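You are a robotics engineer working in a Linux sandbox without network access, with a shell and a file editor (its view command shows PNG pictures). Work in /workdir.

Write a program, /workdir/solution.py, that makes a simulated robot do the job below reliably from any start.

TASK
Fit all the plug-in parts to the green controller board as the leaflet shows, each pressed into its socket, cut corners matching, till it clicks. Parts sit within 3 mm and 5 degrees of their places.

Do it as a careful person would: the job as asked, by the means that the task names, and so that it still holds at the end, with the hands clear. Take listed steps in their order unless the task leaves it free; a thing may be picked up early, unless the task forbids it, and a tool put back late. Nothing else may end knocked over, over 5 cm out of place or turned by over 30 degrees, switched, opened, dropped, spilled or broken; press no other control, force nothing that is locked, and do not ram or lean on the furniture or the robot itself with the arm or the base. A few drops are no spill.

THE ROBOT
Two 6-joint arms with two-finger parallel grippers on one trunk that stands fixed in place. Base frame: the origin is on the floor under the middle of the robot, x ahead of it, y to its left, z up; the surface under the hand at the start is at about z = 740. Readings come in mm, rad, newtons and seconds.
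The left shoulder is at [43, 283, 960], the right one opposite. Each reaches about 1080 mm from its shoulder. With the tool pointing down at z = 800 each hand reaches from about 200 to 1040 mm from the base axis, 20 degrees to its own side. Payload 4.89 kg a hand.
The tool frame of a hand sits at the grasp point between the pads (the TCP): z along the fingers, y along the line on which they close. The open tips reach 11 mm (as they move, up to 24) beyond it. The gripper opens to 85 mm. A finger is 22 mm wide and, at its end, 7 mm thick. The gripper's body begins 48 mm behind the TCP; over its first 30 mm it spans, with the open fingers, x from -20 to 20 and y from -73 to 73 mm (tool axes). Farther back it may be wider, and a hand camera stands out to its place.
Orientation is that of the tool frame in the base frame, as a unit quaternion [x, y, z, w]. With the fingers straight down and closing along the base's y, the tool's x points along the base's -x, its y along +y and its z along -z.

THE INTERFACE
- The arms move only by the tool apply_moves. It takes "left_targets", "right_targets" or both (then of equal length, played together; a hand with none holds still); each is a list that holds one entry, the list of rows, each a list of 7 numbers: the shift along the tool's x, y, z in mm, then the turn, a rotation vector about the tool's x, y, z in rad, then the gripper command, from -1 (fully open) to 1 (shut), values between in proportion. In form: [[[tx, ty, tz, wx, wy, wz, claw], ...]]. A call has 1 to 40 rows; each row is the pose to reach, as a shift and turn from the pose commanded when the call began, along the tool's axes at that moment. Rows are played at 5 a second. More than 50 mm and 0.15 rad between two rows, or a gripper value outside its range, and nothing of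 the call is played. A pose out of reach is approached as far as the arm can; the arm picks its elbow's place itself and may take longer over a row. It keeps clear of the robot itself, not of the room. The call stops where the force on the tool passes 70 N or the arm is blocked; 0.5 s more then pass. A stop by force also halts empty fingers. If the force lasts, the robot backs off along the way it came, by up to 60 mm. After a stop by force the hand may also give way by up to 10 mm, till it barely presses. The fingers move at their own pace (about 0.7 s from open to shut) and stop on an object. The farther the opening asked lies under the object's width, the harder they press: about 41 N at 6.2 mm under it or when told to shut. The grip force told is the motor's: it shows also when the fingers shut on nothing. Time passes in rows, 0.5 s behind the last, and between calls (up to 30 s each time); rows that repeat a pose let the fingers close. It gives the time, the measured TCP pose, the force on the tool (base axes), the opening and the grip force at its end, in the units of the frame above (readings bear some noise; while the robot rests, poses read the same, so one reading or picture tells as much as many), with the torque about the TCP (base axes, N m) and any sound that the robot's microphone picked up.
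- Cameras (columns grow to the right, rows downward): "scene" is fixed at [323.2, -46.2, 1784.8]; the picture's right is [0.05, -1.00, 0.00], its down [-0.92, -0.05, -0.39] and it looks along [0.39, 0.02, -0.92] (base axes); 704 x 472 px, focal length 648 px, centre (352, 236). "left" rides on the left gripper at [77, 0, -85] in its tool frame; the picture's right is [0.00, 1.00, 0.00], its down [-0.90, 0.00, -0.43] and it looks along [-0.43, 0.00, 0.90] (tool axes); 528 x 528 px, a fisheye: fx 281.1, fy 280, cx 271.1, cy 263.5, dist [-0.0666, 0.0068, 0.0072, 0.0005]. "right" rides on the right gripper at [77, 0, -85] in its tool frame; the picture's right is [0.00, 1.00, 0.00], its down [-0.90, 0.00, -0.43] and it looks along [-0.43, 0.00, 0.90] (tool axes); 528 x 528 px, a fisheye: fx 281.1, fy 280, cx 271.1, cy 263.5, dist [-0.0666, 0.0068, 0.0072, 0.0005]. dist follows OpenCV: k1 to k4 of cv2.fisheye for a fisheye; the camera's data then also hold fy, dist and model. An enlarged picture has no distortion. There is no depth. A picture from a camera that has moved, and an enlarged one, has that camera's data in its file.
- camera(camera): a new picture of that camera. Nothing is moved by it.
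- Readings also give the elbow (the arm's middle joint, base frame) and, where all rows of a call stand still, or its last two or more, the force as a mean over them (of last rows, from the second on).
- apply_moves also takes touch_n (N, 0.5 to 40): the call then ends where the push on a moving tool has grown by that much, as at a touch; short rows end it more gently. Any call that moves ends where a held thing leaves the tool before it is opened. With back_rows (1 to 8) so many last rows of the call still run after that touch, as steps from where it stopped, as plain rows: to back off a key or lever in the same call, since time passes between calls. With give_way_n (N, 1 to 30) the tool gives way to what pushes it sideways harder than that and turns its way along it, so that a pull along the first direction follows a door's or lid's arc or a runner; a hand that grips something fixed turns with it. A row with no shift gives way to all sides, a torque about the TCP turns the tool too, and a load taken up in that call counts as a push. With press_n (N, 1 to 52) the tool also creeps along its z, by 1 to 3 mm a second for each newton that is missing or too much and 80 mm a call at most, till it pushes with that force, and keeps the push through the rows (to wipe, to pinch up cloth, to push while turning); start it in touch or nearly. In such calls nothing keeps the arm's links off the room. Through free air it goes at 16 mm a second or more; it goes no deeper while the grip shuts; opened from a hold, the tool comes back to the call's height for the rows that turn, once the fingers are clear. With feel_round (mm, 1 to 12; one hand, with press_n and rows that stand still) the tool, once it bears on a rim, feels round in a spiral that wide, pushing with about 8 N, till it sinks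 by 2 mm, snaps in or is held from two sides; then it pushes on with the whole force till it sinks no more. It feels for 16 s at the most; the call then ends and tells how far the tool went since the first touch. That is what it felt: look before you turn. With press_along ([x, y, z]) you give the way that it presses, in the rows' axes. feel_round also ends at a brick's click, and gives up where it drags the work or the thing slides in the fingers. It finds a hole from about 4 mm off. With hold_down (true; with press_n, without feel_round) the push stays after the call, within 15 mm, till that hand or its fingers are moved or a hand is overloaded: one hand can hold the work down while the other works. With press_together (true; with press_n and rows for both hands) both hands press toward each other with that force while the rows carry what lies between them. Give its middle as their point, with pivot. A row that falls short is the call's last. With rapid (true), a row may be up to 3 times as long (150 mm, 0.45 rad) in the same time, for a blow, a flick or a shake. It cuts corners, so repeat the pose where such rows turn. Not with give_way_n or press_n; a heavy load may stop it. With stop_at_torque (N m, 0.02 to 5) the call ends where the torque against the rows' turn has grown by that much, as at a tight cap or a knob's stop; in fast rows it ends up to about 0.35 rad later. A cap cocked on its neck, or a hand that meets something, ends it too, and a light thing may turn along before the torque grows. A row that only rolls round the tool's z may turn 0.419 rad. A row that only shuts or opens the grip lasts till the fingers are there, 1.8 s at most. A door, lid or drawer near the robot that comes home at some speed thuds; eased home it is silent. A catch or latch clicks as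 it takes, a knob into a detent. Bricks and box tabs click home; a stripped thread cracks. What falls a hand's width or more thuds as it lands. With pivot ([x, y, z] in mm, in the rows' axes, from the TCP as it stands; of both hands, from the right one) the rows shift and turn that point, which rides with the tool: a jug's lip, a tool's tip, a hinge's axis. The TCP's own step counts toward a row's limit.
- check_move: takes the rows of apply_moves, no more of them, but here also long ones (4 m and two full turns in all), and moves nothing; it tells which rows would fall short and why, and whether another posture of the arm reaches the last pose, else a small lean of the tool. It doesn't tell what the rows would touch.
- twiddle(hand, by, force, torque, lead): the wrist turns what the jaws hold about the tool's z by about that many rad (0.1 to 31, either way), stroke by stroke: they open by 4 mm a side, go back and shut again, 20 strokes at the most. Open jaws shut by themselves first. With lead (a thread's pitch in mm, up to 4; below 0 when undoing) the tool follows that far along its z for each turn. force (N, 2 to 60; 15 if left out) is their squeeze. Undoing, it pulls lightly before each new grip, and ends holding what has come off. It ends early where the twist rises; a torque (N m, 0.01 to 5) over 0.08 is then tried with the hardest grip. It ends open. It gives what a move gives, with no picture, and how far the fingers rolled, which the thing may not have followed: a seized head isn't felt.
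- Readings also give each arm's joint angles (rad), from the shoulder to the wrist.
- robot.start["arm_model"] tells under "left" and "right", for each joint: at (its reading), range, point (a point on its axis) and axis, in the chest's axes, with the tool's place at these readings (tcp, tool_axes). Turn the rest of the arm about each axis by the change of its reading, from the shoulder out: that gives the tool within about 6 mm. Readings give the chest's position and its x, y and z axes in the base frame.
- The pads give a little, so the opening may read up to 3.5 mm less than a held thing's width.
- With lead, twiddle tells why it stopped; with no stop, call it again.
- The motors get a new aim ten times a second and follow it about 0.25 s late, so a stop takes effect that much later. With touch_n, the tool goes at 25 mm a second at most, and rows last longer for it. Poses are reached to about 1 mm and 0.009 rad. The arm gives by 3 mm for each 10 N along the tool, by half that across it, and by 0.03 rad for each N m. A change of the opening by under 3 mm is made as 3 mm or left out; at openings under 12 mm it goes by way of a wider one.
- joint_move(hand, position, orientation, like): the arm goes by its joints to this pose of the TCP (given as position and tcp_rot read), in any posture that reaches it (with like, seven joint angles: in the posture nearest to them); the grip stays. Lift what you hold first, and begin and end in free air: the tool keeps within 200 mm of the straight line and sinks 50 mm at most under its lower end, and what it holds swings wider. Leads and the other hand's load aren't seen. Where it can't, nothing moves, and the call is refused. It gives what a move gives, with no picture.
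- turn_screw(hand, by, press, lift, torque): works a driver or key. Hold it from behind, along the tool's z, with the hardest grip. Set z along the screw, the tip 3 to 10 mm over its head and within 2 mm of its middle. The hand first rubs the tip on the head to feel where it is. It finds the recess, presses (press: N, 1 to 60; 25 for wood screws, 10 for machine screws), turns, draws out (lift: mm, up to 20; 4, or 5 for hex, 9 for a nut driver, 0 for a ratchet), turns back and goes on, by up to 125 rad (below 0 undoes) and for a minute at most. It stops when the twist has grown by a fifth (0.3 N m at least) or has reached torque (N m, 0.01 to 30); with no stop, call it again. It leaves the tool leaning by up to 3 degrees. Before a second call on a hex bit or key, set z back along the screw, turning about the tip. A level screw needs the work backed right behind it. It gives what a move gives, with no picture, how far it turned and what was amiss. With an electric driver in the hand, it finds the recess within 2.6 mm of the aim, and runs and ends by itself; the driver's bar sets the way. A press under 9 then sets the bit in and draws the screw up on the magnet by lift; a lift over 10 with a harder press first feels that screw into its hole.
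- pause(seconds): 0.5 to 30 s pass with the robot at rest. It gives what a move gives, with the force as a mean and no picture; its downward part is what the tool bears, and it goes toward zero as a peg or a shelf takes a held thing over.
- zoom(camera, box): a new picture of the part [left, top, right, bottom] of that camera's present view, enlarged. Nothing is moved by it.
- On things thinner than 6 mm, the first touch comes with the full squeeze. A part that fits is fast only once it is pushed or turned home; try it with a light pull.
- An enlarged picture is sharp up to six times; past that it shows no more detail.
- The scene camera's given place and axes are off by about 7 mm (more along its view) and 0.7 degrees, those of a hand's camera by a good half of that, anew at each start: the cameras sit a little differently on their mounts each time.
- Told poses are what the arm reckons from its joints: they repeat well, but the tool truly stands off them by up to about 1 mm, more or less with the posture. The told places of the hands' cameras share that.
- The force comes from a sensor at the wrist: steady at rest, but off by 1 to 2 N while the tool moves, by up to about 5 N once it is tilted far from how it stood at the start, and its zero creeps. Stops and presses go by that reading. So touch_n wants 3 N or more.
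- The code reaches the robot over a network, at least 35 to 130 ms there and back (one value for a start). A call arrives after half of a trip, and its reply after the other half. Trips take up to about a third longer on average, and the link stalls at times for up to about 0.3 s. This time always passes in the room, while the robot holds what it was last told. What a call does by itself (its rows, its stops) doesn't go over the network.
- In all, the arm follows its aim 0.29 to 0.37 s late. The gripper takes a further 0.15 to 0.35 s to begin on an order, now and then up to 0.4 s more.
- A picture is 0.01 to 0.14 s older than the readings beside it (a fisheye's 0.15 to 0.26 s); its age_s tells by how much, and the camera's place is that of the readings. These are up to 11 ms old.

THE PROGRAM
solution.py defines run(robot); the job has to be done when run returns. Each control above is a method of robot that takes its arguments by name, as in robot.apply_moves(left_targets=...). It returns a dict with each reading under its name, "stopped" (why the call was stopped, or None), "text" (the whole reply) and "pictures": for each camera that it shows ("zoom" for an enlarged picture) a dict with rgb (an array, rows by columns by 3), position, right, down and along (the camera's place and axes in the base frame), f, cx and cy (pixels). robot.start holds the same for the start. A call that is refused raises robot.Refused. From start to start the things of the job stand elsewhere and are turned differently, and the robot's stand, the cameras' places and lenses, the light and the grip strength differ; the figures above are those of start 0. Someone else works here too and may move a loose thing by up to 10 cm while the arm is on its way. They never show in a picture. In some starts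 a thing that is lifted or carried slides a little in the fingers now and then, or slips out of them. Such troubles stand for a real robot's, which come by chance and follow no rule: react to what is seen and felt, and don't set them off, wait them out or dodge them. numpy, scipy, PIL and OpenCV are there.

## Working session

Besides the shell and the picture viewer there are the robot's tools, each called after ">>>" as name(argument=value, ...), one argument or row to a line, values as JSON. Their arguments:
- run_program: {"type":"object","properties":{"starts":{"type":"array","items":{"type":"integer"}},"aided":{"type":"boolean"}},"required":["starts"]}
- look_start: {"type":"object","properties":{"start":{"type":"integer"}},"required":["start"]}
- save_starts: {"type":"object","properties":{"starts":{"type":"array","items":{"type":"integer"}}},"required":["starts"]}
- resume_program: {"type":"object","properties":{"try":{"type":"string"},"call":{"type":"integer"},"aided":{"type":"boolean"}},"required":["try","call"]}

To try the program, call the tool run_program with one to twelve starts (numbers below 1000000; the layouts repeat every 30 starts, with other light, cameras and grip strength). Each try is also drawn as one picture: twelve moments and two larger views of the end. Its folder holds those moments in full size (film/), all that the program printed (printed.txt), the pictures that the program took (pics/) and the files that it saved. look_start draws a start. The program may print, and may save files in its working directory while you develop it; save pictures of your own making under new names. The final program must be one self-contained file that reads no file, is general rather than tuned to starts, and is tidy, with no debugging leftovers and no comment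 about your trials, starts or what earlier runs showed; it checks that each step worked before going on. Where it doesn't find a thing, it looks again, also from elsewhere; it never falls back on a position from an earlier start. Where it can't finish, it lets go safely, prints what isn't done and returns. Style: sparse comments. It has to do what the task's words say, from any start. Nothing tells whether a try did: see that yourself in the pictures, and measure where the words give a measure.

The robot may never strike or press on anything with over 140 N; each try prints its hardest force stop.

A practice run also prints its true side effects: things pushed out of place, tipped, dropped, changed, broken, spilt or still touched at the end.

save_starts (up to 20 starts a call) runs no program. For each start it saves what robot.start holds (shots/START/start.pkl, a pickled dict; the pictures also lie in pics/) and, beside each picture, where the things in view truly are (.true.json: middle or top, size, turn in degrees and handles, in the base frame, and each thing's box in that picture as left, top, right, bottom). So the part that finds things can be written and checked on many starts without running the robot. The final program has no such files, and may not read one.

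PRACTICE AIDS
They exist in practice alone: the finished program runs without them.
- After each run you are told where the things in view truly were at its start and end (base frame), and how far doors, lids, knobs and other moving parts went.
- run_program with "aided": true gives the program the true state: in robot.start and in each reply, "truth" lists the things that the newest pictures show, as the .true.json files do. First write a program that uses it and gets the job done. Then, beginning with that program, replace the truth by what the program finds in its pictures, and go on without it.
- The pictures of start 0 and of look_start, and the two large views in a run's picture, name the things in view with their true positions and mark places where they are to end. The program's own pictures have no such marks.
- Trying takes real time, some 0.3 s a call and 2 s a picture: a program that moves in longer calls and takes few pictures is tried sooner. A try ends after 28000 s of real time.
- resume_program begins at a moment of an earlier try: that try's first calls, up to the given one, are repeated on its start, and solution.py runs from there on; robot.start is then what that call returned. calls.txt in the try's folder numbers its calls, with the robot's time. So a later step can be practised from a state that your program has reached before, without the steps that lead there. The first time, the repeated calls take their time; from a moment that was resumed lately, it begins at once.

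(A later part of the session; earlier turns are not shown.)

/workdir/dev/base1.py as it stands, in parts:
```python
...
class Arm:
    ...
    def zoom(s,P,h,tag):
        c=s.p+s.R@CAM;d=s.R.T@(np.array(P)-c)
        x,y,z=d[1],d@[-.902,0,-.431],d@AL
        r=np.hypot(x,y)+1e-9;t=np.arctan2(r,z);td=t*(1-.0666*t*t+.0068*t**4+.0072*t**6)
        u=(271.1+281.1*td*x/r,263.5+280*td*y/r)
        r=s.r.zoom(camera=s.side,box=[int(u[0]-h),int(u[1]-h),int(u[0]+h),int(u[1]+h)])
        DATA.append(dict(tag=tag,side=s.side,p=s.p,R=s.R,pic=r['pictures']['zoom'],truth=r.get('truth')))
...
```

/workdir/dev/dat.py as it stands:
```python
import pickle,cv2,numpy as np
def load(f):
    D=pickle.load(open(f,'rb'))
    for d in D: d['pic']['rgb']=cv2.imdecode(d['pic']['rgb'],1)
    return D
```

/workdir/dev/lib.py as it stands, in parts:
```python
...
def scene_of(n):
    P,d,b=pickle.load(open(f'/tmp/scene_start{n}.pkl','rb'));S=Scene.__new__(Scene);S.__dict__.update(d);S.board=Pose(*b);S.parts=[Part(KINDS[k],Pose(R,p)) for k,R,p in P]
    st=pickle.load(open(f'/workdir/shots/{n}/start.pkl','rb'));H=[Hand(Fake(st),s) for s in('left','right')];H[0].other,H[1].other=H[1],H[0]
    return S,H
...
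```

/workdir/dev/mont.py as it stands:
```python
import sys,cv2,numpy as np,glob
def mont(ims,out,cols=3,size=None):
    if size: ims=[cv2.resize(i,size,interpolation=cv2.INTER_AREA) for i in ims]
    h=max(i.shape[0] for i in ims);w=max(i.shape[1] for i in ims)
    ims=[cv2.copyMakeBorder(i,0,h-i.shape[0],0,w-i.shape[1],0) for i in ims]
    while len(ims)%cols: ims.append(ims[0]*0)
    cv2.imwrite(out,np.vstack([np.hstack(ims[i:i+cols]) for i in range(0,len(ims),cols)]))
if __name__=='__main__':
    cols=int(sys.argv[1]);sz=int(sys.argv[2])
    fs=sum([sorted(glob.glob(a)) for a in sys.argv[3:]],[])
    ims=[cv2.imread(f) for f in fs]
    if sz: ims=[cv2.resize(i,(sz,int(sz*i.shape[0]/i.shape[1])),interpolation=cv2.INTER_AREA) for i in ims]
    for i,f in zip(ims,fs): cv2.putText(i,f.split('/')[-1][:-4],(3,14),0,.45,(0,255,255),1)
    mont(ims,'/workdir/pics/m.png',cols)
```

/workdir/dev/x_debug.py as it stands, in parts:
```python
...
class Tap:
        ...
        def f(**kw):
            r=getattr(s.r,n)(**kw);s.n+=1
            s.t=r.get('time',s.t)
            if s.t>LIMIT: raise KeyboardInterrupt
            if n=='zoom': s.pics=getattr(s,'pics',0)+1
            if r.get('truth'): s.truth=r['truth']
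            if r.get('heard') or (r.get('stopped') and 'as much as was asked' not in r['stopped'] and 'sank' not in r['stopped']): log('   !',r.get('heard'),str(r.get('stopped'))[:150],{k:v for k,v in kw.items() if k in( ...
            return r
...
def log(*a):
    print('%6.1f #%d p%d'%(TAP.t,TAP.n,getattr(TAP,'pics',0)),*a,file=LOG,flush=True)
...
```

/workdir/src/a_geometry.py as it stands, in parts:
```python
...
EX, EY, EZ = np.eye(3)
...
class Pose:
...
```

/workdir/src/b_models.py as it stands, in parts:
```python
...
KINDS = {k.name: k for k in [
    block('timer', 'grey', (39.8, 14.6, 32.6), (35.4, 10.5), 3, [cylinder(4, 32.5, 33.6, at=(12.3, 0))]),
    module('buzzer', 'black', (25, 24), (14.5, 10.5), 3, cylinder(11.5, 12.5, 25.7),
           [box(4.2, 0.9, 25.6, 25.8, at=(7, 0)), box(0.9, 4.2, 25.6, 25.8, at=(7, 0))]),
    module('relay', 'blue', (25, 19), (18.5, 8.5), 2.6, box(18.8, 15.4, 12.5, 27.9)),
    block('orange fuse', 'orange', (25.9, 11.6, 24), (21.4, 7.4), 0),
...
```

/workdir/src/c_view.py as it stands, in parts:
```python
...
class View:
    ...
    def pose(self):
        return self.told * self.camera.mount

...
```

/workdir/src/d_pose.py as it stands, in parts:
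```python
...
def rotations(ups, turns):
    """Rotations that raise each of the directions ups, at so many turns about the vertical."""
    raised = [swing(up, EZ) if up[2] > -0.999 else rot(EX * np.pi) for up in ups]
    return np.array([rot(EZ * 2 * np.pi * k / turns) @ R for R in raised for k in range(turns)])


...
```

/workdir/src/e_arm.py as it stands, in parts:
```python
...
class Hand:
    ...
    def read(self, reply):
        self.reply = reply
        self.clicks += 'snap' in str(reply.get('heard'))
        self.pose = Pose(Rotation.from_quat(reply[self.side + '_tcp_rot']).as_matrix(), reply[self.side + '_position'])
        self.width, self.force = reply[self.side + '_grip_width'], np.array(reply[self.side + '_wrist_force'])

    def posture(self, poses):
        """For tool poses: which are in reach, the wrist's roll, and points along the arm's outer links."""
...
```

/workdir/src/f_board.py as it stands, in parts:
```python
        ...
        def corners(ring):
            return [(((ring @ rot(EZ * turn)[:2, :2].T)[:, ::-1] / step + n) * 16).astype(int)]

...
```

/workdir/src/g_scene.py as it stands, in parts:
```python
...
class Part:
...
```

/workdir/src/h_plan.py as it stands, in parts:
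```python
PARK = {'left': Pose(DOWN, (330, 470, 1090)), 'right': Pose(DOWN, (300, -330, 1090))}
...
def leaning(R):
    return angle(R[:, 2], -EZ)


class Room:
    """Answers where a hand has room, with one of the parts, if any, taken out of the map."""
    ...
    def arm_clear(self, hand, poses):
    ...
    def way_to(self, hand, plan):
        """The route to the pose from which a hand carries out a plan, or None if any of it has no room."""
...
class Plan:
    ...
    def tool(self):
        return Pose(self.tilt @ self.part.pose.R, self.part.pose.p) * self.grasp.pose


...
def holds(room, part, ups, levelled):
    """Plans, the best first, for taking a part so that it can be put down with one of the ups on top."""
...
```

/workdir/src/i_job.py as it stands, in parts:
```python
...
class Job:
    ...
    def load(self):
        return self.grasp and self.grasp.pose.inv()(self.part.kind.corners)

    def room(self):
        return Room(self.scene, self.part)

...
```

```bash
cd /workdir && cat dev/x_debug.py dev/sum.py dev/lib.py dev/t6.py; ls runs | tail; python3 dev/sum.py runs/025_*
```

```text
# ---- development tracing
import pickle,time,traceback
np.set_printoptions(precision=1,suppress=True,linewidth=200)
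LIMIT=2600
class Tap:
    def __init__(s,r): s.r=r;s.start=r.start;s.t=0;s.n=0;s.Refused=r.Refused;s.truth={};s.pics=0
    def __getattr__(s,n):
        def f(**kw):
            r=getattr(s.r,n)(**kw);s.n+=1
            s.t=r.get('time',s.t)
            if s.t>LIMIT: raise KeyboardInterrupt
            if n=='zoom': s.pics=getattr(s,'pics',0)+1
            if r.get('truth'): s.truth=r['truth']
            if r.get('heard') or (r.get('stopped') and 'as much as was asked' not in r['stopped'] and 'sank' not in r['stopped']): log('   !',r.get('heard'),str(r.get('stopped'))[:150],{k:v for k,v in kw.items() if k in('press_n','touch_n')})
            return r
        return f
LOG=open('log.txt','w')
def log(*a):
    print('%6.1f #%d p%d'%(TAP.t,TAP.n,getattr(TAP,'pics',0)),*a,file=LOG,flush=True)
def vs_truth(kind,pose):
    T=[t for t in TAP.truth if all(w in t['name'] for w in kind.name.split())]
    if not T: return ''
    t=min(T,key=lambda t:np.linalg.norm(pose.p-t['centre']))
    return 'err %s tilt %s/%.0f'%(pose.p-t['centre'],t.get('tilt'),np.degrees(angle(pose.R[:,2],EZ)))
def wrap(o,name,after=None,before=None):
    g=isinstance(o,dict);f=o[name] if g else getattr(o,name)
    def w(*a,**k):
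        t=time.process_time()
        if before: before(*a)
        r=f(*a,**k)
        if after: after(r,time.process_time()-t,*a)
        return r
    o.__setitem__(name,w) if g else setattr(o,name,w)
LAST={}
def keepfit(r,t,s,*a):
    LAST['fit']=s
    if len(LAST.get('fits',[0]*999))<200: LAST['fits'].append(s)
wrap(Fit,'__init__',keepfit)
def q(f): return 'e%.2f c%.2f'%(f.edge_share,f.colour_share)
wrap(globals(),'best_fit',lambda r,t,*a:LAST.update(best=r))
wrap(globals(),'calibrate',lambda r,t,c,V,*a:log('calib',len(V),r[0].p,r[1],c.mount.p,np.degrees(rotvec(c.mount.R))))
wrap(globals(),'track_board',lambda r,t,v,b,*a:log('  track',r[0].p-b.p,'%.2f deg share %.2f'%(np.degrees(rotvec(r[0].R@b.R.T)[2]),r[1])))
def held_log(r,t,k,tool,held,v):
    F=LAST['fits'];un=max(F[:5],key=lambda f:f.score);mv=max(F[5:] or [un],key=lambda f:f.score);m=tool.inv()*mv.pose
    T=[x for x in TAP.truth if all(w in x['name'] for w in k.name.split())];T=T and min(T,key=lambda x:np.linalg.norm(tool(held.p)-x['centre']))
    tr=''
    if T:
        P=tool.inv()*Pose(rot(EZ*rad(T['yaw']))@rot(EX*rad(T['tilt'])),T['centre']);tr='true %s tilt %s/%.0f'%(P.p-held.p,T['tilt'],np.degrees(angle((tool*held).R[:,2],EZ)))
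    log('  hold','same' if r is held else 'MOVED',q(un),*(('->',q(mv),m.p-held.p,'%.0f'%np.degrees(rotvec(m.R@held.R.T))[1]) if F[5:] else ()),tr,'cpu %.1f'%t)
    pickle.dump(dict(kind=k.name,tool=(tool.R,tool.p),held=(held.R,held.p),pic=TAP.pics,truth=T,mount=(v.camera.mount.R,v.camera.mount.p),cast=v.camera.cast,width=JOB.hand.width,t=TAP.t),HOLDS);HOLDS.flush()
HOLDS=open('holds.pkl','wb')
wrap(globals(),'fit_in_hand',held_log,lambda *a:LAST.update(fits=[]))
def keepjob(s,*a):
    global JOB
    JOB=s
wrap(Job,'__init__',None,keepjob)
wrap(globals(),'key_side',lambda r,t,f,S,e:log('examine',f.kind.name,r.p,'up',r.R[2],q(f),len(S),'moved',r.p-e.p,'flip' if (r.R*e.R).sum()<1 else '',vs_truth(f.kind,r)))
wrap(Job,'table_height',lambda r,t,s:log('table',s.hand.side,'%.2f'%r))
wrap(Job,'survey',lambda r,t,s:log('survey cpu %.0f'%t,len(s.scene.parts),'lack',[k.name for k in KINDS.values() if s.scene.lacking(k)]))
wrap(Job,'search_round',lambda r,t,s:log('search cpu %.0f'%t,'lack',[k.name for k in KINDS.values() if s.scene.lacking(k)]))
wrap(Job,'plan',lambda r,t,s,p:log('plan',r[0].side,'fit' if r[1].up is None else 'stand' if r[1].up[2]>.9 else 'shift',p.pose.p,'w%.1f f%.0f gap%.0f lean%.0f'%(r[1].grasp.width,r[1].grasp.firmness,r[1].opening-r[1].grasp.span,np.degrees(leaning(r[1].tool.R))),'dn' if r[1].tool.R[2,0]<0 else 'up','cpu %.1f'%t))
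wrap(Job,'last_look',lambda r,t,s,p:log('  last',*((q(LAST['fit']),p.part.pose.p-LAST['p'],vs_truth(p.part.kind,p.part.pose)) if LAST['fit'] else ('hidden',))),lambda s,p:LAST.update(p=p.part.pose.p,fit=None))
wrap(Job,'finish',lambda r,t,s,k:log('  seated',s.part.clicked,q(LAST['fit']),LAST['fit'].pose.p-s.part.pose.p,vs_truth(s.part.kind,s.part.pose)))
wrap(Job,'take',lambda r,t,s,p,c:log('  took w%.1f'%s.hand.width))
wrap(Job,'line_up',lambda r,t,s,k:LAST.update(rim=r))
wrap(Job,'enter',lambda r,t,s,*a:log('  enter',r,s.hand.pose.p-LAST['rim'].p))
wrap(Job,'fill',None,lambda s,k:k[0] in s.fitted or log('=====',k[0]))
wrap(Job,'recover',None,lambda s:log('RECOVER',str(sys.exc_info()[1]),*[n+' '+q(LAST[n]) for n in('fit','best') if LAST.get(n)]))
wrap(Hand,'feel',lambda r,t,s,*a:log('  feel',r[0],'%.1f'%r[1],s.force))
wrap(Hand,'press',lambda r,t,s,f,*a:log('  press',f[0],s.pose.p-LAST['pp'],s.force),lambda s,*a:LAST.update(pp=s.pose.p))
import sys
_run=run
def run(robot):
    global TAP
    TAP=Tap(robot)
    try: _run(TAP)
    except BaseException: traceback.print_exc(file=LOG);traceback.print_exc(limit=-2);LOG.flush()
    import resource;log('end cpu %.0f mem %d'%(time.process_time(),resource.getrusage(0).ru_maxrss/1000))
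import sys,re
for d in sys.argv[1:]:
    L=open(d+'/log.txt').read().splitlines();out=[];t0=0
    for l in L:
        w=l.split()
        if len(w)<4: continue
        if w[3]=='=====': out.append(' | '+''.join(w[4:])+':')
        elif w[3]=='plan': out.append({'fit':'F','stand':'S','shift':'h'}[w[5]] if w[4]=='right' else {'fit':'F','stand':'S','shift':'h'}[w[5]]+"'")
        elif w[3]=='RECOVER': out.append('!')
        elif w[3]=='hold' and w[4]=='MOVED': out.append('~')
        elif w[3]=='enter' and 'False' in w[4]: out.append('x')
        elif w[3]=='survey': out.append('[survey %s]'%w[5]+(' '.join(w[8:]) if w[8]!='[]' else ''))
        elif w[3]=='!' and w[4]=='snap':
            m=re.search(r"press_n': (\d+)",l);out.append('(%s)'%(m.group(1) if m else 't'))
    print(d,''.join(out),L[-1])
import glob,pickle,sys,time
sys.path.insert(0,'/workdir/dev')
for f in sorted(glob.glob('/workdir/src/*.py')): exec(compile(open(f).read(),f,'exec'))
from mont import mont
from dat import load
np.set_printoptions(precision=2,suppress=True,linewidth=170)
class Fake:
    def __init__(s,start): s.start=start
def views_of(D,H):
    for d in D:
        d['v']=View(d['pic'],H[d['side']].camera,[planes_of(Pose(d['R'],d['p'])(s)) for s in fingers(d.get('w',85))])
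def dataset(f):
    D=load(f);st=D[0].get('start') or pickle.load(open('/workdir/shots/%s/start.pkl'%f.split('start')[-1].split('/')[0],'rb'))
    H={s:Hand(Fake(st),s) for s in('left','right')};views_of(D,H);return D,H
def tpose(t): return Pose(rot([0,0,rad(t['yaw'])])@rot([rad(t['tilt']),0,0]),t['centre'])
def tkind(t):
    return [k for k in KINDS if all(w in t['name'] for w in k.split())][0]
def ready(f):
    D,H=dataset(f'/workdir/runs/{f}/data.pkl')
    for s,h in H.items():
        V=[d['v'] for d in D if d['tag']=='board' and d['side']==s]
        sc,b=match_board(V[0],level([620,0,767.5],-np.pi/2),200,[0],2.0)
        h.board,ok=calibrate(h.camera,V,b,.3)
        if not ok: print('cal bad',f,s)
        c=np.vstack([chroma(v.log[::6,::6]).reshape(-1,3) for v in [d['v'] for d in D if d['tag']=='survey' and d['side']==s]])
        k=(c[:,1]-c[:,0]>.3)&(c[:,1]>0);h.camera.cast=np.median(c[k,:2],0)-[-.30,.19]
    T=D[0].get('all') or D[0]['start']['truth']
    return D,H,T
def perr(k,F,T):
    a=[np.degrees(np.linalg.norm(rotvec(F.R.T@T.R@S))) for S in (np.eye(3),HALF_TURN.R)]
    return np.linalg.norm(F.p-T.p).round(1),round(min(a),1),'FLIP' if a[1]<a[0] and k.keyed else ''
def overlay(v,k,F,half=None,size=240):
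    im=np.clip(np.exp(v.log)-20,0,255).astype('uint8')[:,:,::-1].copy();u=v.project(F.p);h=half or 32/v.pixel_size(F.p);s=size/2/h
    M=np.array([[s,0,size/2-s*u[0]],[0,s,size/2-s*u[1]]]);im=cv2.warpAffine(im,M,(size,size),flags=cv2.INTER_CUBIC)
    if k is not None:
        for q in (v.project(edges_in(v,k,F)[0])*s+M[:,2]).round().astype(int):
            if 0<=q.min() and q.max()<size: im[q[1],q[0]]=(255,0,255)
    return im
import os,hashlib
_h=hashlib.md5(open('/workdir/src/b_models.py','rb').read()).hexdigest()[:6];_f=f'/tmp/sights_{_h}.pkl'
if not os.path.exists(_f): pickle.dump({n:sights(k) for n,k in KINDS.items()},open(_f,'wb'))
_S=pickle.load(open(_f,'rb'));sights=lambda k:_S[k.name]
def scene_of(n):
    P,d,b=pickle.load(open(f'/tmp/scene_start{n}.pkl','rb'));S=Scene.__new__(Scene);S.__dict__.update(d);S.board=Pose(*b);S.parts=[Part(KINDS[k],Pose(R,p)) for k,R,p in P]
    st=pickle.load(open(f'/workdir/shots/{n}/start.pkl','rb'));H=[Hand(Fake(st),s) for s in('left','right')];H[0].other,H[1].other=H[1],H[0]
    return S,H
import json
def run_view(folder,i,mount=None):
    F=[f for f in sorted(glob.glob(f'/workdir/runs/{folder}/pics/*zoom.png'),key=lambda f:int(f.split('/')[-1].split('_')[0]))]
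    j=json.load(open(F[i-1][:-4]+'.json'));j['rgb']=cv2.imread(F[i-1])[:,:,::-1]
    class C: pass
    C.mount=mount or Pose(np.eye(3),np.zeros(3));C.cast=np.zeros(2)
    return j,C
from lib import *
for n in sys.argv[1:]:
    S,H=scene_of(n)
    for label,name,x,y in PLAN:
        P=[p for p in S.parts if p.kind.name==name]
        if not P: continue
        p=P[0];t0=time.time();room=Room(S,p);res=None
        hs=H if p.pose.p[1]>0 else H[::-1]
        for mode,ups,lev in(('stand',[EZ],0),('shift',p.kind.rests[:4],0),('level',p.kind.rests[:4],1)):
            L=holds(room,p,ups,lev);t1=time.time()
            for h in hs:
                for k,pl in enumerate(L):
                    load=pl.grasp.pose.inv()(p.kind.corners);ab=room.hover(pl.tool,pl.opening,load)
                    if ab is None or not room.arm_clear(h,[pl.tool,ab]) or room.route(h,PARK[h.side],ab,pl.opening) is None: continue
                    ld=room.landing(h,ab,p.kind,pl.grasp,pl.up,(p.pose.p+S.board.p)/2)
                    if ld: res=(mode,h.side,len(L),k,'f %.0f width %.1f gap %.0f'%(pl.grasp.firmness,pl.grasp.width,pl.opening-pl.grasp.span),'lean %d cam%s'%(np.degrees(leaning(pl.tool.R)),'dn' if pl.tool.R[2,0]<0 else 'up'));break
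                if res: break
            if res: break
        if n==sys.argv[1] or not res or res[0]!='stand' or res[1]!=hs[0].side or time.time()-t0>8: print(n,'%-16s'%name,p.pose.p.round(),'up',p.pose.R[2].round(1),*(res or ['NONE']),'%.1f %.1f'%(t1-t0,time.time()-t1),flush=True)
        S.parts.remove(p)
019_start0
020_start0
021_start0
022_start0
023_start0
024_start0
025_start1
025_start2
025_start3
025_start4
runs/025_start1 [survey 60] | BZ1:F'(20) | TIMER:SF~(30) | K1:!S'F'(20) | K2:S'F'(30) | K3:[survey 19]S!SF(30) | F2:hh~h~hh~h~hh~hh~h~h~S'F'(30) | F1:S'F'(30) | GREEN1:SF(20) | GREEN2:S'F'(30) | YELLOW1:hhhhhhhhh'~ShhS'F'(30) | YELLOW2:F'(20) | RED1:S'F'(30) | RED2:SF(12) | CALLKEYS:SF(30) | 12VIN:S'F'(40) | CODE:hhhh 2600.1 #1166 p279 end cpu 363 mem 571
runs/025_start2 [survey 38] | BZ1:F'(20) | TIMER:SF~(30) | K1:!hSF(20) | K2:hS~F(20) | K3:h'S'F'(30) | F2:h~SFx(47) | F1:S'F'~!F'~(47) | GREEN1:hS~F(20) | GREEN2:h'~S'F'(20) | YELLOW1:SF(20) | YELLOW2:S'F'~(30) | RED1:h~SF(20) | RED2:h'~~S'F'(20) | CALLKEYS:SF(20) | 12VIN:S'F'~x!F'(30) | CODE:S~SF(30) | OUTA:S'~F'(20) | OUTB:SF(30) 2209.3 #1042 p237 end cpu 193 mem 783
runs/025_start3 [survey 63] | BZ1:F'(30) | TIMER:hS~SF(40) | K1:!hSF(12) | K2:h~S!SF(12) | K3:[survey 18]S'F'(20) | F2:S~S~F(20) | F1:S'~F'(47) | GREEN1:S'F'~x!~F(30) | GREEN2:SF(30) | YELLOW1:hhhhhhSF(12) | YELLOW2:h'S'F'(30) | RED1:SF(12) | RED2:h'~S'~F'(12) | CALLKEYS:SF(30) | 12VIN:S'~~S'~F'~(30) | CODE:SF(30) | OUTA:SF(30) | OUTB:S'F'~(20) 2363.0 #1124 p276 end cpu 263 mem 617
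runs/025_start4 [survey 73] | BZ1:F'(20) | TIMER:hhhhhhSF(30) | K1:!SF(30) | K2:S'F'(30) | K3:S'F'(30) | F2:S!SF(30) | F1:h'~S'~F'(20) | GREEN1:SF~(12) | GREEN2:h'S'F'(30) | YELLOW1:S'F'(20) | YELLOW2:SF(30) | RED1:h'~S'~F'(30) | RED2:SF(30) | CALLKEYS:SF(30) | 12VIN:SF(20) | CODE:SF~(12) | OUTA:S'F'(30) | OUTB:h~hhhhhhhhhSF(30) 2401.9 #1128 p256 end cpu 352 mem 742
```

```bash
cd /workdir && awk '/===== YELLOW 1/,/===== YELLOW 2/' runs/025_start1/log.txt | grep -E "plan|examine" | cut -c1-150 | head -30; ls /tmp/scene_start*.pkl; cat dev/t5.py
```

```text
1569.0 #717 p185 examine yellow lamp [ 696.7 -220.6  748. ] up [-0.   1.  -0.1] e0.74 c0.59 2 moved [ 1.3 -0.5  0. ]  err [-1.3  0.4  0. ] tilt 94/93
1569.0 #717 p185 plan right shift [ 696.7 -220.6  748. ] w17.0 f20 gap10 lean7 dn cpu 1.6
1605.8 #732 p188 plan right shift [ 412. -180.  748.] w17.0 f19 gap10 lean3 up cpu 0.3
1633.3 #746 p191 plan right shift [ 412. -180.  748.] w17.0 f19 gap10 lean3 up cpu 0.3
1660.7 #760 p194 plan right shift [ 412. -180.  748.] w17.0 f19 gap10 lean3 up cpu 0.3
1687.4 #774 p197 plan right shift [ 412. -180.  748.] w17.0 f17 gap10 lean13 up cpu 0.3
1715.4 #788 p200 plan right shift [ 372. -180.  748.] w17.0 f17 gap10 lean37 dn cpu 0.2
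1743.9 #802 p203 plan right shift [ 412. -208.  748.] w31.4 f13 gap10 lean11 up cpu 0.2
1779.2 #817 p206 plan right shift [ 392. -144.  748.] w17.0 f17 gap10 lean47 up cpu 0.3
1819.5 #836 p211 examine yellow lamp [583.6 284.3 748. ] up [-0.   1.  -0.1] e0.80 c0.60 2 moved [ 0.9  0.4 -0. ]  err [ 0.6 -0.7  0. ] tilt 94/93
1819.5 #836 p211 plan left shift [583.6 284.3 748. ] w31.4 f11 gap10 lean30 up cpu 0.2
1858.0 #856 p217 examine yellow lamp [331.3   4.4 748. ] up [ 0.   1.  -0.1] e0.79 c0.63 2 moved [-0.7  0.4  0. ]  err [ 1.3 -0.6  0. ] tilt 94/93
1858.0 #856 p217 plan right stand [331.3   4.4 748. ] w17.0 f7 gap10 lean53 up cpu 0.2
1894.9 #872 p220 plan right shift [360. -88. 748.] w17.0 f20 gap10 lean7 dn cpu 18.6
1947.5 #887 p223 plan right shift [368.  -4. 748.] w31.4 f14 gap10 lean3 dn cpu 0.2
1982.7 #902 p226 plan left stand [300.   0. 748.] w17.0 f2 gap10 lean48 dn cpu 0.2
2020.3 #918 p229 plan left fit [ 360.  -108.   755.9] w14.6 f20 gap11 lean0 up cpu 0.0
/tmp/scene_start0.pkl
/tmp/scene_start1.pkl
/tmp/scene_start2.pkl
/tmp/scene_start3.pkl
/tmp/scene_start4.pkl
/tmp/scene_start5.pkl
/tmp/scene_start7.pkl
/tmp/scene_start8.pkl
/tmp/scene_start9.pkl
from lib import *
for f in sys.argv[1:]:
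    D,H,T=ready(f);t0=time.time()
    b=Pose(H['left'].board.R,(H['left'].board.p+H['right'].board.p)/2)
    S=Scene([d['v'] for d in D if d['tag'] in('survey','wide')],b);t1=time.time()
    S.find_parts([d['v'] for d in D if d['tag'] in('survey','board')])
    print(f,'t %.1f %.1f'%(t1-t0,time.time()-t1),len(S.parts),'lack',[k.name for k in KINDS.values() if S.lacking(k)],flush=True)
    for t in T:
        k=KINDS[tkind(t)];P=[p for p in S.parts if p.kind is k and np.linalg.norm(p.pose.p-t['centre'])<12]
        if not P: print('  MISS',t)
        elif perr(k,P[0].pose,tpose(t))[1]>8 or perr(k,P[0].pose,tpose(t))[0]>4: print('  off',k.name,t['centre'],t['tilt'],*perr(k,P[0].pose,tpose(t)))
    h=S.heights()-740;im=cv2.applyColorMap((np.log1p(h.clip(0,400)/3)*52).astype('uint8'),cv2.COLORMAP_TURBO)[::-1,::-1]
    cv2.imwrite(f'../pics/h_{f[4:]}.png',im[130:1080,100:1700])
    pickle.dump(([(p.kind.name,p.pose.R,p.pose.p) for p in S.parts],{k:v for k,v in S.__dict__.items() if k not in('parts','log','board')},(b.R,b.p)),open(f'/tmp/scene_{f[4:]}.pkl','wb'))
```

```bash
cd /workdir/dev && export OMP_NUM_THREADS=1 OPENBLAS_NUM_THREADS=1 && cat > t12.py <<'E'
from lib import *
S,H=scene_of(1);S.parts=[];room=Room(S)
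print(S.table)
for name,k in KINDS.items():
    if name in('red fuse','yellow lamp','green lamp'): continue
    for i,u in enumerate(k.rests[:4]):
        R=rotations([u],1)[0];p=Part(k,Pose(R,np.array([380,-110,S.table])-EZ*(k.corners@R[2]).min()))
        L=holds(room,p,[EZ],False)
        print('%-16s'%name,i,u.round(2),'z%.1f'%(p.pose.p[2]-S.table),len(L),[(round(pl.grasp.firmness),round(np.degrees(leaning(pl.tool.R))),round(pl.grasp.width,1)) for pl in L[::2][:5]])
E
python3 t12.py
```

```text
740.0106597205263
timer            0 [-0.  1. -0.] z7.3 8 [(25, 45, np.float64(39.8)), (26, 40, np.float64(39.8)), (25, 50, np.float64(39.8)), (25, 55, np.float64(39.8))]
timer            1 [ 0. -1.  0.] z7.3 8 [(25, 45, np.float64(39.8)), (26, 40, np.float64(39.8)), (25, 50, np.float64(39.8)), (25, 55, np.float64(39.8))]
timer            2 [ 1.  0. -0.] z19.9 10 [(27, 45, np.float64(14.6)), (27, 50, np.float64(14.6)), (27, 40, np.float64(14.6)), (27, 35, np.float64(14.6)), (26, 55, np.float64(14.6))]
timer            3 [-1. -0. -0.] z19.9 8 [(27, 45, np.float64(14.6)), (27, 40, np.float64(14.6)), (27, 50, np.float64(14.6)), (27, 35, np.float64(14.6))]
buzzer           0 [ 0.    1.   -0.04] z12.0 7 [(20, 47, np.float64(25.0)), (20, 42, np.float64(25.0)), (20, 37, np.float64(25.0)), (3, 42, np.float64(23.0))]
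buzzer           1 [ 0.   -1.   -0.04] z12.0 7 [(20, 47, np.float64(25.0)), (20, 42, np.float64(25.0)), (20, 37, np.float64(25.0)), (3, 42, np.float64(23.0))]
buzzer           2 [ 1.    0.   -0.08] z12.4 5 [(20, 49, np.float64(24.0)), (20, 54, np.float64(24.0)), (16, 49, np.float64(24.0))]
buzzer           3 [-1.    0.   -0.08] z12.4 3 [(20, 49, np.float64(24.0)), (18, 39, np.float64(24.0))]
relay            0 [-0.    0.99 -0.12] z9.3 5 [(22, 57, np.float64(18.8)), (17, 47, np.float64(18.8)), (18, 42, np.float64(18.8))]
relay            1 [ 0.   -0.99 -0.12] z9.3 5 [(22, 57, np.float64(18.8)), (17, 47, np.float64(18.8)), (18, 42, np.float64(18.8))]
relay            2 [ 0.98 -0.   -0.2 ] z12.0 4 [(22, 51, np.float64(15.4)), (20, 56, np.float64(19.0))]
relay            3 [-0.98 -0.   -0.2 ] z12.0 2 [(22, 51, np.float64(15.4))]
orange fuse      0 [-0.  1. -0.] z5.8 7 [(23, 35, np.float64(25.9)), (21, 45, np.float64(25.9)), (21, 55, np.float64(25.9)), (13, 40, np.float64(25.9))]
orange fuse      1 [ 0. -1.  0.] z5.8 7 [(23, 35, np.float64(25.9)), (21, 45, np.float64(25.9)), (21, 55, np.float64(25.9)), (13, 40, np.float64(25.9))]
orange fuse      2 [ 1.  0. -0.] z13.0 8 [(27, 45, np.float64(11.6)), (27, 50, np.float64(11.6)), (26, 50, np.float64(11.6)), (27, 55, np.float64(11.6))]
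orange fuse      3 [-1. -0. -0.] z13.0 7 [(27, 45, np.float64(11.6)), (27, 50, np.float64(11.6)), (27, 35, np.float64(11.6)), (14, 45, np.float64(11.6))]
red lamp         0 [ 0.    1.   -0.06] z7.8 5 [(8, 38, np.float64(17.0)), (6, 48, np.float64(17.0)), (2, 48, np.float64(17.0))]
red lamp         1 [-0.   -1.   -0.06] z7.8 5 [(8, 38, np.float64(17.0)), (6, 48, np.float64(17.0)), (2, 48, np.float64(17.0))]
red lamp         2 [ 0.99  0.   -0.1 ] z8.1 4 [(14, 56, np.float64(16.0)), (7, 46, np.float64(16.0))]
red lamp         3 [-0.99 -0.   -0.1 ] z8.1 1 [(7, 51, np.float64(16.0))]
coding block     0 [-0.  1. -0.] z6.3 7 [(23, 45, np.float64(14.9)), (24, 35, np.float64(14.9)), (23, 40, np.float64(14.9)), (16, 40, np.float64(14.9))]
coding block     1 [ 0. -1.  0.] z6.3 7 [(23, 45, np.float64(14.9)), (24, 35, np.float64(14.9)), (23, 40, np.float64(14.9)), (16, 40, np.float64(14.9))]
coding block     2 [ 1.  0. -0.] z7.5 8 [(25, 45, np.float64(12.6)), (25, 40, np.float64(12.6)), (25, 35, np.float64(12.6)), (19, 40, np.float64(12.6))]
coding block     3 [-1. -0. -0.] z7.5 6 [(25, 45, np.float64(12.6)), (25, 35, np.float64(12.6)), (19, 40, np.float64(12.6))]
orange terminal  0 [-0.  1. -0.] z7.4 8 [(25, 45, np.float64(15.2)), (25, 40, np.float64(15.2)), (25, 35, np.float64(15.2)), (19, 40, np.float64(15.2))]
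orange terminal  1 [-0. -1. -0.] z7.4 8 [(25, 45, np.float64(15.2)), (25, 40, np.float64(15.2)), (25, 35, np.float64(15.2)), (19, 40, np.float64(15.2))]
orange terminal  2 [ 1. -0. -0.] z7.6 8 [(25, 45, np.float64(14.8)), (26, 40, np.float64(14.8)), (26, 35, np.float64(14.8)), (21, 40, np.float64(14.8))]
orange terminal  3 [-1. -0. -0.] z7.6 6 [(25, 45, np.float64(14.8)), (26, 35, np.float64(14.8)), (21, 40, np.float64(14.8))]
grey terminal    0 [-0.  1. -0.] z7.4 8 [(25, 45, np.float64(30.4)), (25, 40, np.float64(30.4)), (26, 35, np.float64(30.4)), (19, 40, np.float64(30.4))]
grey terminal    1 [ 0. -1.  0.] z7.4 8 [(25, 45, np.float64(30.4)), (25, 40, np.float64(30.4)), (26, 35, np.float64(30.4)), (19, 40, np.float64(30.4))]
grey terminal    2 [ 1.  0. -0.] z15.2 9 [(27, 45, np.float64(14.8)), (27, 50, np.float64(14.8)), (27, 40, np.float64(14.8)), (27, 55, np.float64(14.8)), (18, 55, np.float64(14.8))]
grey terminal    3 [-1. -0. -0.] z15.2 7 [(27, 45, np.float64(14.8)), (27, 50, np.float64(14.8)), (27, 35, np.float64(14.8)), (23, 45, np.float64(14.8))]
green terminal   0 [-0.  1. -0.] z7.4 8 [(25, 45, np.float64(22.8)), (25, 40, np.float64(22.8)), (25, 50, np.float64(22.8)), (19, 40, np.float64(22.8))]
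green terminal   1 [ 0. -1.  0.] z7.4 8 [(25, 45, np.float64(22.8)), (25, 40, np.float64(22.8)), (25, 50, np.float64(22.8)), (19, 40, np.float64(22.8))]
green terminal   2 [ 1.  0. -0.] z11.4 8 [(27, 45, np.float64(14.8)), (27, 50, np.float64(14.8)), (27, 35, np.float64(14.8)), (25, 40, np.float64(14.8))]
green terminal   3 [-1. -0. -0.] z11.4 6 [(27, 45, np.float64(14.8)), (27, 40, np.float64(14.8)), (27, 55, np.float64(14.8))]
```

```bash
cd /workdir/dev && export OMP_NUM_THREADS=1 OPENBLAS_NUM_THREADS=1 && cat > t12.py <<'E'
from lib import *
S,H=scene_of(1);S.parts=[];room=Room(S)
k=KINDS['yellow lamp'];u=k.rests[0]
for h in H: h.pose=PARK[h.side]
print(H[1].base,H[1].upper,H[1].fore,H[1].offset,H[1].neck,H[1].length)
for spot in (412,-180),(360,-108),(360,0),(412,100):
  print(spot)
  out={h.side:'' for h in H};tops=[]
  for R in sorted(rotations([u],12),key=lambda R:np.arctan2(R[1,2],R[0,2])):
    p=Part(k,Pose(R,np.array([*spot,S.table])-EZ*(k.corners@R[2]).min()))
    L=holds(room,p,[EZ],False);tops.append('%6d'%np.degrees(np.arctan2(R[1,2],R[0,2])))
    for h in H:
        s=''
        for pl in L[:5]:
            fine,roll,links=h.posture([pl.tool])
            s+='r' if abs(roll[0])>h.roll_limit else 'f' if not fine[0] else 'a' if not room.arm_clear(h,[pl.tool]) else 'Y' if room.way_to(h,pl) is not None else 'w'
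        out[h.side]+='%6s'%s
  print('     ',''.join(tops))
  for s in out: print('%5s'%s,out[s])
E
python3 t12.py
```

```text
[  60.2 -420.   959.9] 424.96522299224773 392.0086723439165 133.95275999999996 99.99858434035495 241.96029185409722
(412, -180)
        -150  -120   -90   -60   -30     0    29    60    90   119   149   180
 left  awwaw aaaaa afaaa rffrr   YYf    YY     Y   YYY YYYYY YYYYY YYYYY YYYYY
right  fffff fffff YYYYY YYYYY   YYY    YY     Y   YYY YYYYY YYYYY YYYYY fffff
(360, -108)
        -150  -120   -90   -60   -30     0    29    60    90   119   149   180
 left  YYYYY awwaa aaaaa rwwrr   YYY   YYY   YYY YYYYY YYYYY YYYYY YYYYY YYYYY
right  frrff fffff fffff YYYYY   YYY   YYY   YYr YYYYY YYYYY YYYYY YYYYY wwwww
(360, 0)
        -150  -120   -90   -60   -30     0    29    60    90   119   149   180
 left  YYYYY YYYYY YYYYY YYYYY   YYr    YY   YYY YYYYY YYYYY YwwYw YYYYY YYYYY
right  YYYYY YwwYw YYYYY YYYYY   YYY    YY   YYr YYYYY YYYYY YYYYY YYYYY YYYYY
(412, 100)
        -150  -120   -90   -60   -30     0    29    60    90   119   149   180
 left  YYYYY YYYYY YYYYY    YY    YY  YYYY   YYY YYYYY YYYYY fffff frrff YYYYY
right  YYYYY YYYYY YYYYY    YY    YY  YYYY   rYY YYYrr YYYYY YYYYY YYYYY YYYYY
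```

```bash
cd /workdir && cat > dev/lastlook.py <<'E'
import sys,re,numpy as np
np.set_printoptions(precision=1,suppress=True)
R={}
for d in sys.argv[1:]:
    L=open(d+'/log.txt').read().splitlines()
    for i,l in enumerate(L):
        w=l.split()
        if len(w)>4 and w[3]=='=====': lab=''.join(w[4:])
        if len(w)>4 and w[3]=='plan': mode=w[5]
        if len(w)>4 and w[3]=='last' and 'err' in l:
            a,b=[np.array(x.split(),float) for x in re.findall(r'\[([^\]]*)\]',l)[:2]]
            R.setdefault(mode,[]).append((np.linalg.norm((b-a)[:2]),np.linalg.norm(b[:2]),np.linalg.norm(a[:2])))
            if np.linalg.norm(a)>1.5: print(d[-6:],lab,mode,w[2],w[4],'corr',a,'before',b-a,'after',b)
for m,v in R.items(): print(m,len(v),'before/after/corr rms',np.sqrt(np.mean(np.square(v),0)).round(2))
E
python3 dev/lastlook.py runs/025_*
```

```text
start1 TIMER fit p43 e0.73 corr [-1.7 -0.2 -0. ] before [0.  0.  0.5] after [-1.7 -0.2  0.5]
start1 K1 stand p51 e0.72 corr [-0.  -1.6  0.3] before [-0.6 -0.7 -1. ] after [-0.6 -2.3 -0.7]
start1 K1 fit p54 e0.76 corr [ 0.1 -1.5 -0. ] before [1.  1.  0.1] after [ 1.1 -0.5  0.1]
start1 K2 fit p62 e0.77 corr [ 1.1 -1.9 -0. ] before [0.  1.  0.2] after [ 1.1 -0.9  0.2]
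start1 K3 fit p97 e0.69 corr [-1.4 -0.6 -0.1] before [0.  0.  0.2] after [-1.4 -0.6  0.1]
start1 F2 stand p154 e0.85 corr [ 2.  -0.9 -0. ] before [-2.   0.3  0.1] after [ 0.  -0.6  0.1]
start1 GREEN2 fit p181 e0.67 corr [ 0.7 -1.7 -0. ] before [ 0.   1.  -0.1] after [ 0.7 -0.7 -0.1]
start1 YELLOW1 shift p189 e0.75 corr [-1.2 -1.1 -0. ] before [0. 2. 0.] after [-1.2  0.9 -0. ]
start1 YELLOW1 shift p207 e0.72 corr [-0.1 -1.7 -0. ] before [-1.  1.  0.] after [-1.1 -0.7 -0. ]
start1 RED2 fit p249 e0.61 corr [-1.5  1.3 -0. ] before [ 0.   0.  -0.1] after [-1.5  1.3 -0.1]
start1 CODE shift p273 e0.82 corr [ 1.   1.3 -0. ] before [-2.   0.   0.5] after [-1.   1.3  0.5]
start2 K3 fit p81 e0.81 corr [-0.2 -1.9 -0. ] before [0.  0.  0.4] after [-0.2 -1.9  0.4]
start2 F2 fit p95 e0.77 corr [-1.5 -0.1  0. ] before [0.  0.  0.5] after [-1.5 -0.1  0.5]
start2 F1 fit p104 e0.75 corr [ 0. -2. -0.] before [-1.   0.   0.5] after [-1.  -2.   0.5]
start2 GREEN2 fit p137 e0.69 corr [-0.3 -1.8 -0. ] before [0.  0.  0.2] after [-0.3 -1.8  0.2]
start2 12VIN fit p197 e0.61 corr [ 0.6 -2.3 -0. ] before [-1.   0.   0.5] after [-0.4 -2.3  0.5]
start3 TIMER stand p42 e0.64 corr [ 0.3  2.5 -0. ] before [ 0.  -1.   0.6] after [0.3 1.5 0.6]
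start3 K1 stand p62 e0.69 corr [ 0.4  1.6 -0. ] before [ 0.  -1.   0.5] after [0.4 0.6 0.5]
start3 K2 fit p82 e0.71 corr [ 1.3  0.9 -0.1] before [ 0.  -1.   0.3] after [ 1.3 -0.1  0.2]
start3 F2 stand p119 e0.81 corr [-1.6 -0.1  0. ] before [ 0.7 -0.5 -0.4] after [-0.9 -0.6 -0.4]
start3 F2 fit p129 e0.78 corr [-1.6 -0.3 -0. ] before [ 0.4 -0.2  0.3] after [-1.2 -0.5  0.3]
start3 GREEN1 fit p148 e0.64 corr [-1.4  1.3 -0. ] before [1. 0. 0.] after [-0.4  1.3 -0. ]
start3 YELLOW1 shift p170 e0.72 corr [ 1.3  0.9 -0. ] before [-1.   0.   0.1] after [0.3 0.9 0.1]
start3 YELLOW1 stand p185 e0.65 corr [-0.1 -2.5 -0.1] before [1.  1.  0.1] after [ 0.9 -1.5 -0. ]
start3 YELLOW2 fit p199 e0.61 corr [-1.9  1.7 -0. ] before [ 1. -1.  0.] after [-0.9  0.7 -0. ]
start4 GREEN2 stand p138 e0.72 corr [ 0.5  1.7 -0.1] before [ 0.   0.  -0.1] after [ 0.5  1.7 -0.2]
start4 GREEN2 fit p141 e0.59 corr [ 1.7  1.8 -0. ] before [ 0.  -1.  -0.3] after [ 1.7  0.8 -0.3]
start4 YELLOW1 stand p146 e0.67 corr [ 1.  -1.3 -0.1] before [ 0.6  0.2 -0.1] after [ 1.6 -1.1 -0.2]
start4 12VIN stand p194 e0.83 corr [-1.5 -1.9  0. ] before [0.7 1.2 0.5] after [-0.8 -0.7  0.5]
fit 66 before/after/corr rms [0.9 1.4 1.2]
stand 66 before/after/corr rms [1.3 1.4 1. ]
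shift 55 before/after/corr rms [1.4 1.3 0.9]
```

```bash
cd /workdir && cat > dev/lastlook.py <<'E'
import sys,re,numpy as np,glob,json
np.set_printoptions(precision=1,suppress=True)
for d in sys.argv[1:]:
    R={}
    F=sorted(glob.glob(f'{d}/pics/*zoom.json'),key=lambda f:int(f.split('/')[-1].split('_')[0]))
    L=open(d+'/log.txt').read().splitlines()
    for i,l in enumerate(L):
        w=l.split()
        if len(w)>4 and w[3]=='calib': print('   ',l[l.index('calib'):])
        if len(w)>4 and w[3]=='plan': mode,side=w[5],w[4]
        if len(w)>4 and w[3]=='last' and 'err' in l and mode=='fit':
            a,b=[np.array(x.split(),float) for x in re.findall(r'\[([^\]]*)\]',l)[:2]]
            j=json.load(open(F[int(w[2][1:])-1]));r=np.array(j['right'])*[1,1,0];r/=np.linalg.norm(r);f=np.cross([0,0,1],r)
            R.setdefault(side,[]).append((a@r,a@f,b@r,b@f))
    for m,v in R.items(): print(d,m,len(v),'corr(right,fwd), err(right,fwd) mean',np.mean(v,0),'sd',np.std(v,0))
E
python3 dev/lastlook.py runs/025_*
```

```text
    calib 4 [563.  -90.  768.1] True [ 1.1  3.8 -1.2] [-0.2 -0.2 -0.3]
    calib 4 [560.3 -89.6 767.3] True [-2.2 -1.7 -0.6] [-0.2  0.1  0.3]
runs/025_start1 left 10 corr(right,fwd), err(right,fwd) mean [-0.3 -0.6  0.2 -0.8] sd [0.7 0.7 0.7 0.6]
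runs/025_start1 right 5 corr(right,fwd), err(right,fwd) mean [-0.   1.   0.3  1.2] sd [1.  0.4 1.2 0.4]
    calib 4 [661.5   8.1 767.9] True [ 0.4 -3.3 -1.5] [ 0.3 -0.2  0.1]
    calib 4 [660.9  10.4 768.2] True [ 0.2 -2.8  3.1] [0.3 0.  0.2]
runs/025_start2 left 9 corr(right,fwd), err(right,fwd) mean [0.3 0.5 0.5 0.8] sd [0.9 1.1 1.2 1.4]
runs/025_start2 right 9 corr(right,fwd), err(right,fwd) mean [0.  0.2 0.1 0.4] sd [0.3 0.9 0.5 0.9]
    calib 3 [660.9 -88.5 767.8] True [ 2.7 -1.1  2.7] [0.3 0.3 0.3]
    calib 4 [662.4 -89.9 767.9] True [-2.4 -1.1 -4.5] [0.6 0.1 0.1]
runs/025_start3 left 7 corr(right,fwd), err(right,fwd) mean [-0.2 -0.4 -0.6 -0.5] sd [1.1 0.7 0.7 0.7]
runs/025_start3 right 10 corr(right,fwd), err(right,fwd) mean [-0.2  0.7 -0.3  0.8] sd [0.7 0.4 0.4 0.4]
    calib 4 [562.6 -39.2 767.5] True [ 1.8 -2.1  4.3] [0.6 0.3 0.3]
    calib 4 [560.9 -41.2 767.6] True [-1.   2.8 -3.5] [-0.2  0.   0.1]
runs/025_start4 left 7 corr(right,fwd), err(right,fwd) mean [-0.2  0.7 -0.2  0.9] sd [0.8 0.7 0.8 0.6]
runs/025_start4 right 9 corr(right,fwd), err(right,fwd) mean [-0.2  0.3 -0.5  0.3] sd [0.6 0.6 0.7 0.9]
```

```bash
cd /workdir && awk '/===== F2/,/===== F1/' runs/025_start4/log.txt | cut -c1-170 | head -20; ls runs/025_start4; head -c 600 runs/025_start4/calls.txt
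```

```text
 771.0 #360 p90 ===== F2
 782.8 #366 p92 examine red fuse [ 369.5 -268.4  745.9] up [0. 1. 0.] e0.72 c0.67 2 moved [ 1.3 -0.2 -0.3]  err [-0.5 -0.4 -0.1] tilt 90/90
 782.8 #366 p92 plan right stand [ 369.5 -268.4  745.9] w25.9 f23 gap10 lean35 dn cpu 0.7
 791.6 #370 p93   last e0.75 c0.62 [-0.3 -0.6 -0.1] err [-0.8 -0.9 -0.2] tilt 90/90
 796.4 #372 p93   feel False -0.1 [0.3 2.7 0.4]
 800.6 #374 p93   took w26.0
 800.6 #375 p94   hold same e0.67 c0.43 true [ 0.9  0.9 -0.6] tilt 90/90 cpu 0.1
 810.5 #378 p95   hold same e0.68 c0.51 true [ 1.7 -0.  -0.1] tilt 1/0 cpu 0.0
 813.3 #380 p95   feel False 31.0 [ 2.8 -2.7 -1.5]
 814.7 #381 p95 RECOVER the place for the part is not free fit e0.19 c0.40 best e0.72 c0.67
 815.9 #383 p96   hold same e0.69 c0.50 true [ 2.  -0.1 -0.4] tilt 1/0 cpu 0.1
 817.6 #385 p97   hold same e0.67 c0.50 true [ 1.7 -0.6 -0.1] tilt 1/0 cpu 0.0
 820.5 #387 p97   feel False 25.4 [ 2.8 -2.6 -1.5]
 824.0 #389 p97   feel False 25.5 [ 3.  -2.3 -0.9]
 834.0 #397 p100 search cpu 1 lack []
 839.4 #401 p102 examine red fuse [388.8 -55.4 745.9] up [-0.  1.  0.] e0.71 c0.67 2 moved [-0.2  0.5 -0.1]  err [-0.2 -1.4 -0.1] tilt 90/90
 839.4 #401 p102 plan right stand [388.8 -55.4 745.9] w25.9 f21 gap10 lean45 dn cpu 0.2
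 849.0 #405 p103   last e0.64 c0.55 [ 0.5 -1.  -0.1] err [ 0.3 -2.4 -0.2] tilt 90/90
 853.9 #407 p103   feel False 0.2 [ 1.3  1.5 -0.6]
 858.2 #409 p103   took w26.0
calls.txt
film
film.png
holds.pkl
log.txt
pics
printed.txt
solution.py
1 3.0 s apply_moves
2 5.5 s apply_moves
3 6.8 s apply_moves
4 8.9 s apply_moves
5 9.0 s zoom
6 9.0 s zoom
7 10.8 s apply_moves
8 10.8 s zoom
9 12.5 s apply_moves
10 12.6 s zoom
11 14.3 s apply_moves
12 14.4 s zoom
13 14.4 s zoom
14 16.2 s apply_moves
15 16.2 s zoom
16 17.9 s apply_moves
17 18.0 s zoom
18 19.7 s apply_moves
19 19.8 s zoom
20 19.8 s zoom
21 21.6 s apply_moves
22 21.6 s zoom
23 23.4 s apply_moves
24 23.4 s zoom
25 26.7 s apply_moves
26 28.1 s apply_moves
27 30.2 s apply_moves
28 30.2 s zoom
29 30.3 s zoom
30 32.2 s apply_moves
31 32.3 s zoom
32 34.2 s apply_moves
33 34.2 s zoom
3
```

```bash
cd /workdir && cat > solution.py <<'E'
import numpy as np
from scipy.spatial.transform import Rotation
def run(robot):
    s=robot.start
    print(s['text'][:1500])
    R=Rotation.from_quat(s['right_tcp_rot']).as_matrix()
    rows=[[*map(float,R.T@[0,0,-k]),0,0,0,1] for k in (2,5,10,20,30)]
    print(robot.check_move(right_targets=[rows])['text'][:1200])
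    print(s['arm_model']['right']['range'] if 'arm_model' in s else '')
E
```

```text
(no output)
```

>>> resume_program(
  try="025_start4",
  call=380,
)

```text
start 4: the program ran to its end; ended at 813 s after 1 calls; force stops 0; side effects: ctl fuse red is still touched; picture: runs/026_start4/film.png
truly, at the start (base frame, mm): grey timer module middle [664.0, -324.0, 754.0], turned 78.0 degrees; blue relay board middle [418.0, -65.0, 749.0], turned -100.0 degrees; blue relay board middle [351.0, 147.0, 749.0], turned -33.0 degrees; blue relay board middle [679.0, 208.0, 750.0], turned -112.0 degrees; black buzzer board middle [465.0, 264.0, 753.0], turned 168.0 degrees; orange fuse carrier middle [631.0, 348.0, 746.0], turned 98.0 degrees; red fuse carrier middle [370.0, -268.0, 746.0], turned 173.0 degrees; red lamp board middle [406.0, 284.0, 748.0], turned -172.0 degrees; yellow lamp board middle [401.0, -171.0, 748.0], turned 19.0 degrees; green lamp board middle [776.0, 205.0, 748.0], turned 61.0 degrees; green lamp board middle [416.0, -339.0, 748.0], turned 86.0 degrees; red lamp board middle [555.0, -433.0, 748.0], turned 166.0 degrees; yellow lamp board middle [432.0, 43.0, 748.0], turned 7.0 degrees; white coding block middle [491.0, -252.0, 747.0], turned 34.0 degrees; orange terminal block middle [422.0, 103.0, 747.0], turned -149.0 degrees; grey terminal block middle [724.0, -244.0, 747.0], turned -106.0 degrees
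truly, at the end (base frame, mm): grey timer module middle [610.0, 48.0, 778.0], turned -90.0 degrees; blue relay board middle [610.0, -10.0, 775.0], turned -90.0 degrees; blue relay board middle [610.0, -49.0, 775.0], turned -90.0 degrees; blue relay board middle [610.0, -88.0, 775.0], turned -91.0 degrees; black buzzer board middle [610.0, -136.0, 774.0], turned -90.0 degrees; orange fuse carrier middle [631.0, 348.0, 746.0], turned 98.0 degrees; red fuse carrier middle [429.0, -104.0, 785.0], turned 90.0 degrees; red lamp board middle [406.0, 284.0, 748.0], turned -172.0 degrees; yellow lamp board middle [401.0, -171.0, 748.0], turned 19.0 degrees; green lamp board middle [776.0, 205.0, 748.0], turned 61.0 degrees; green lamp board middle [416.0, -339.0, 748.0], turned 86.0 degrees; red lamp board middle [555.0, -433.0, 748.0], turned 166.0 degrees; yellow lamp board middle [432.0, 43.0, 748.0], turned 7.0 degrees; white coding block middle [491.0, -252.0, 747.0], turned 34.0 degrees; orange terminal block middle [422.0, 103.0, 747.0], turned -149.0 degrees; grey terminal block middle [724.0, -244.0, 747.0], turned -106.0 degrees
time: 813.3
left_position: [330.3, 470.3, 1090.1]
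left_tcp_rot: [0.002, 1.0, -0.003, -0.003]
left_wrist_force: [-0.3, -0.4, 0.2]
left_moment: [0.05, -0.05, -0.01]
left_grip_width: 23.2
left_gripper_force: 0.0
left_joint angles: [-0.693, -0.627, 0.0, 2.124, 1.491, 1.571, -0.695]
left_elbow: [-126.8, 255.1, 1304.1]
right_position: [407.0, -104.1, 794.8]
right_tcp_rot: [0.888, 0.003, 0.46, 0.001]
right_wrist_force: [2.8, -2.7, -1.5]
right_moment: [0.29, 0.15, 0.29]
right_grip_width: 26.0
right_gripper_force: 43.0
right_joint angles: [0.737, 0.82, 0.0, 2.466, 4.098, 2.152, -2.667]
right_elbow: [286.0, -206.0, 1249.9]
right hand out of reach, approached as far as the arm can: row 3 (row 3: the arm would meet the robot's body; short by 6.0 mm and 0.0 rad)
right joints allow a turn about the tool's z of: [5.585, -0.349]
chest position: [0.0, -0.0, 959.9]
chest axes: [[1.0, 0.0, 0.0], [0.0, 1.0, 0.0], [0.0, 0.0, 1.0]]
right hand would fall short: row 2, 3, 4, 5 (row 2: the arm would meet the robot's body; short by 5.0 mm and 0.0 rad; no clear posture reaches the last pose from here; it does with the tool turned by [0.105, -0.192, 0.157] rad about the base axes)
[[-2.96706, 2.96706], [-1.65806, 1.95477], [0.0, 0.0], [0.03491, 2.86234], [-1.15192, 4.76475], [-2.96706, 2.96706], [-3.05433, 3.05433]]
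```

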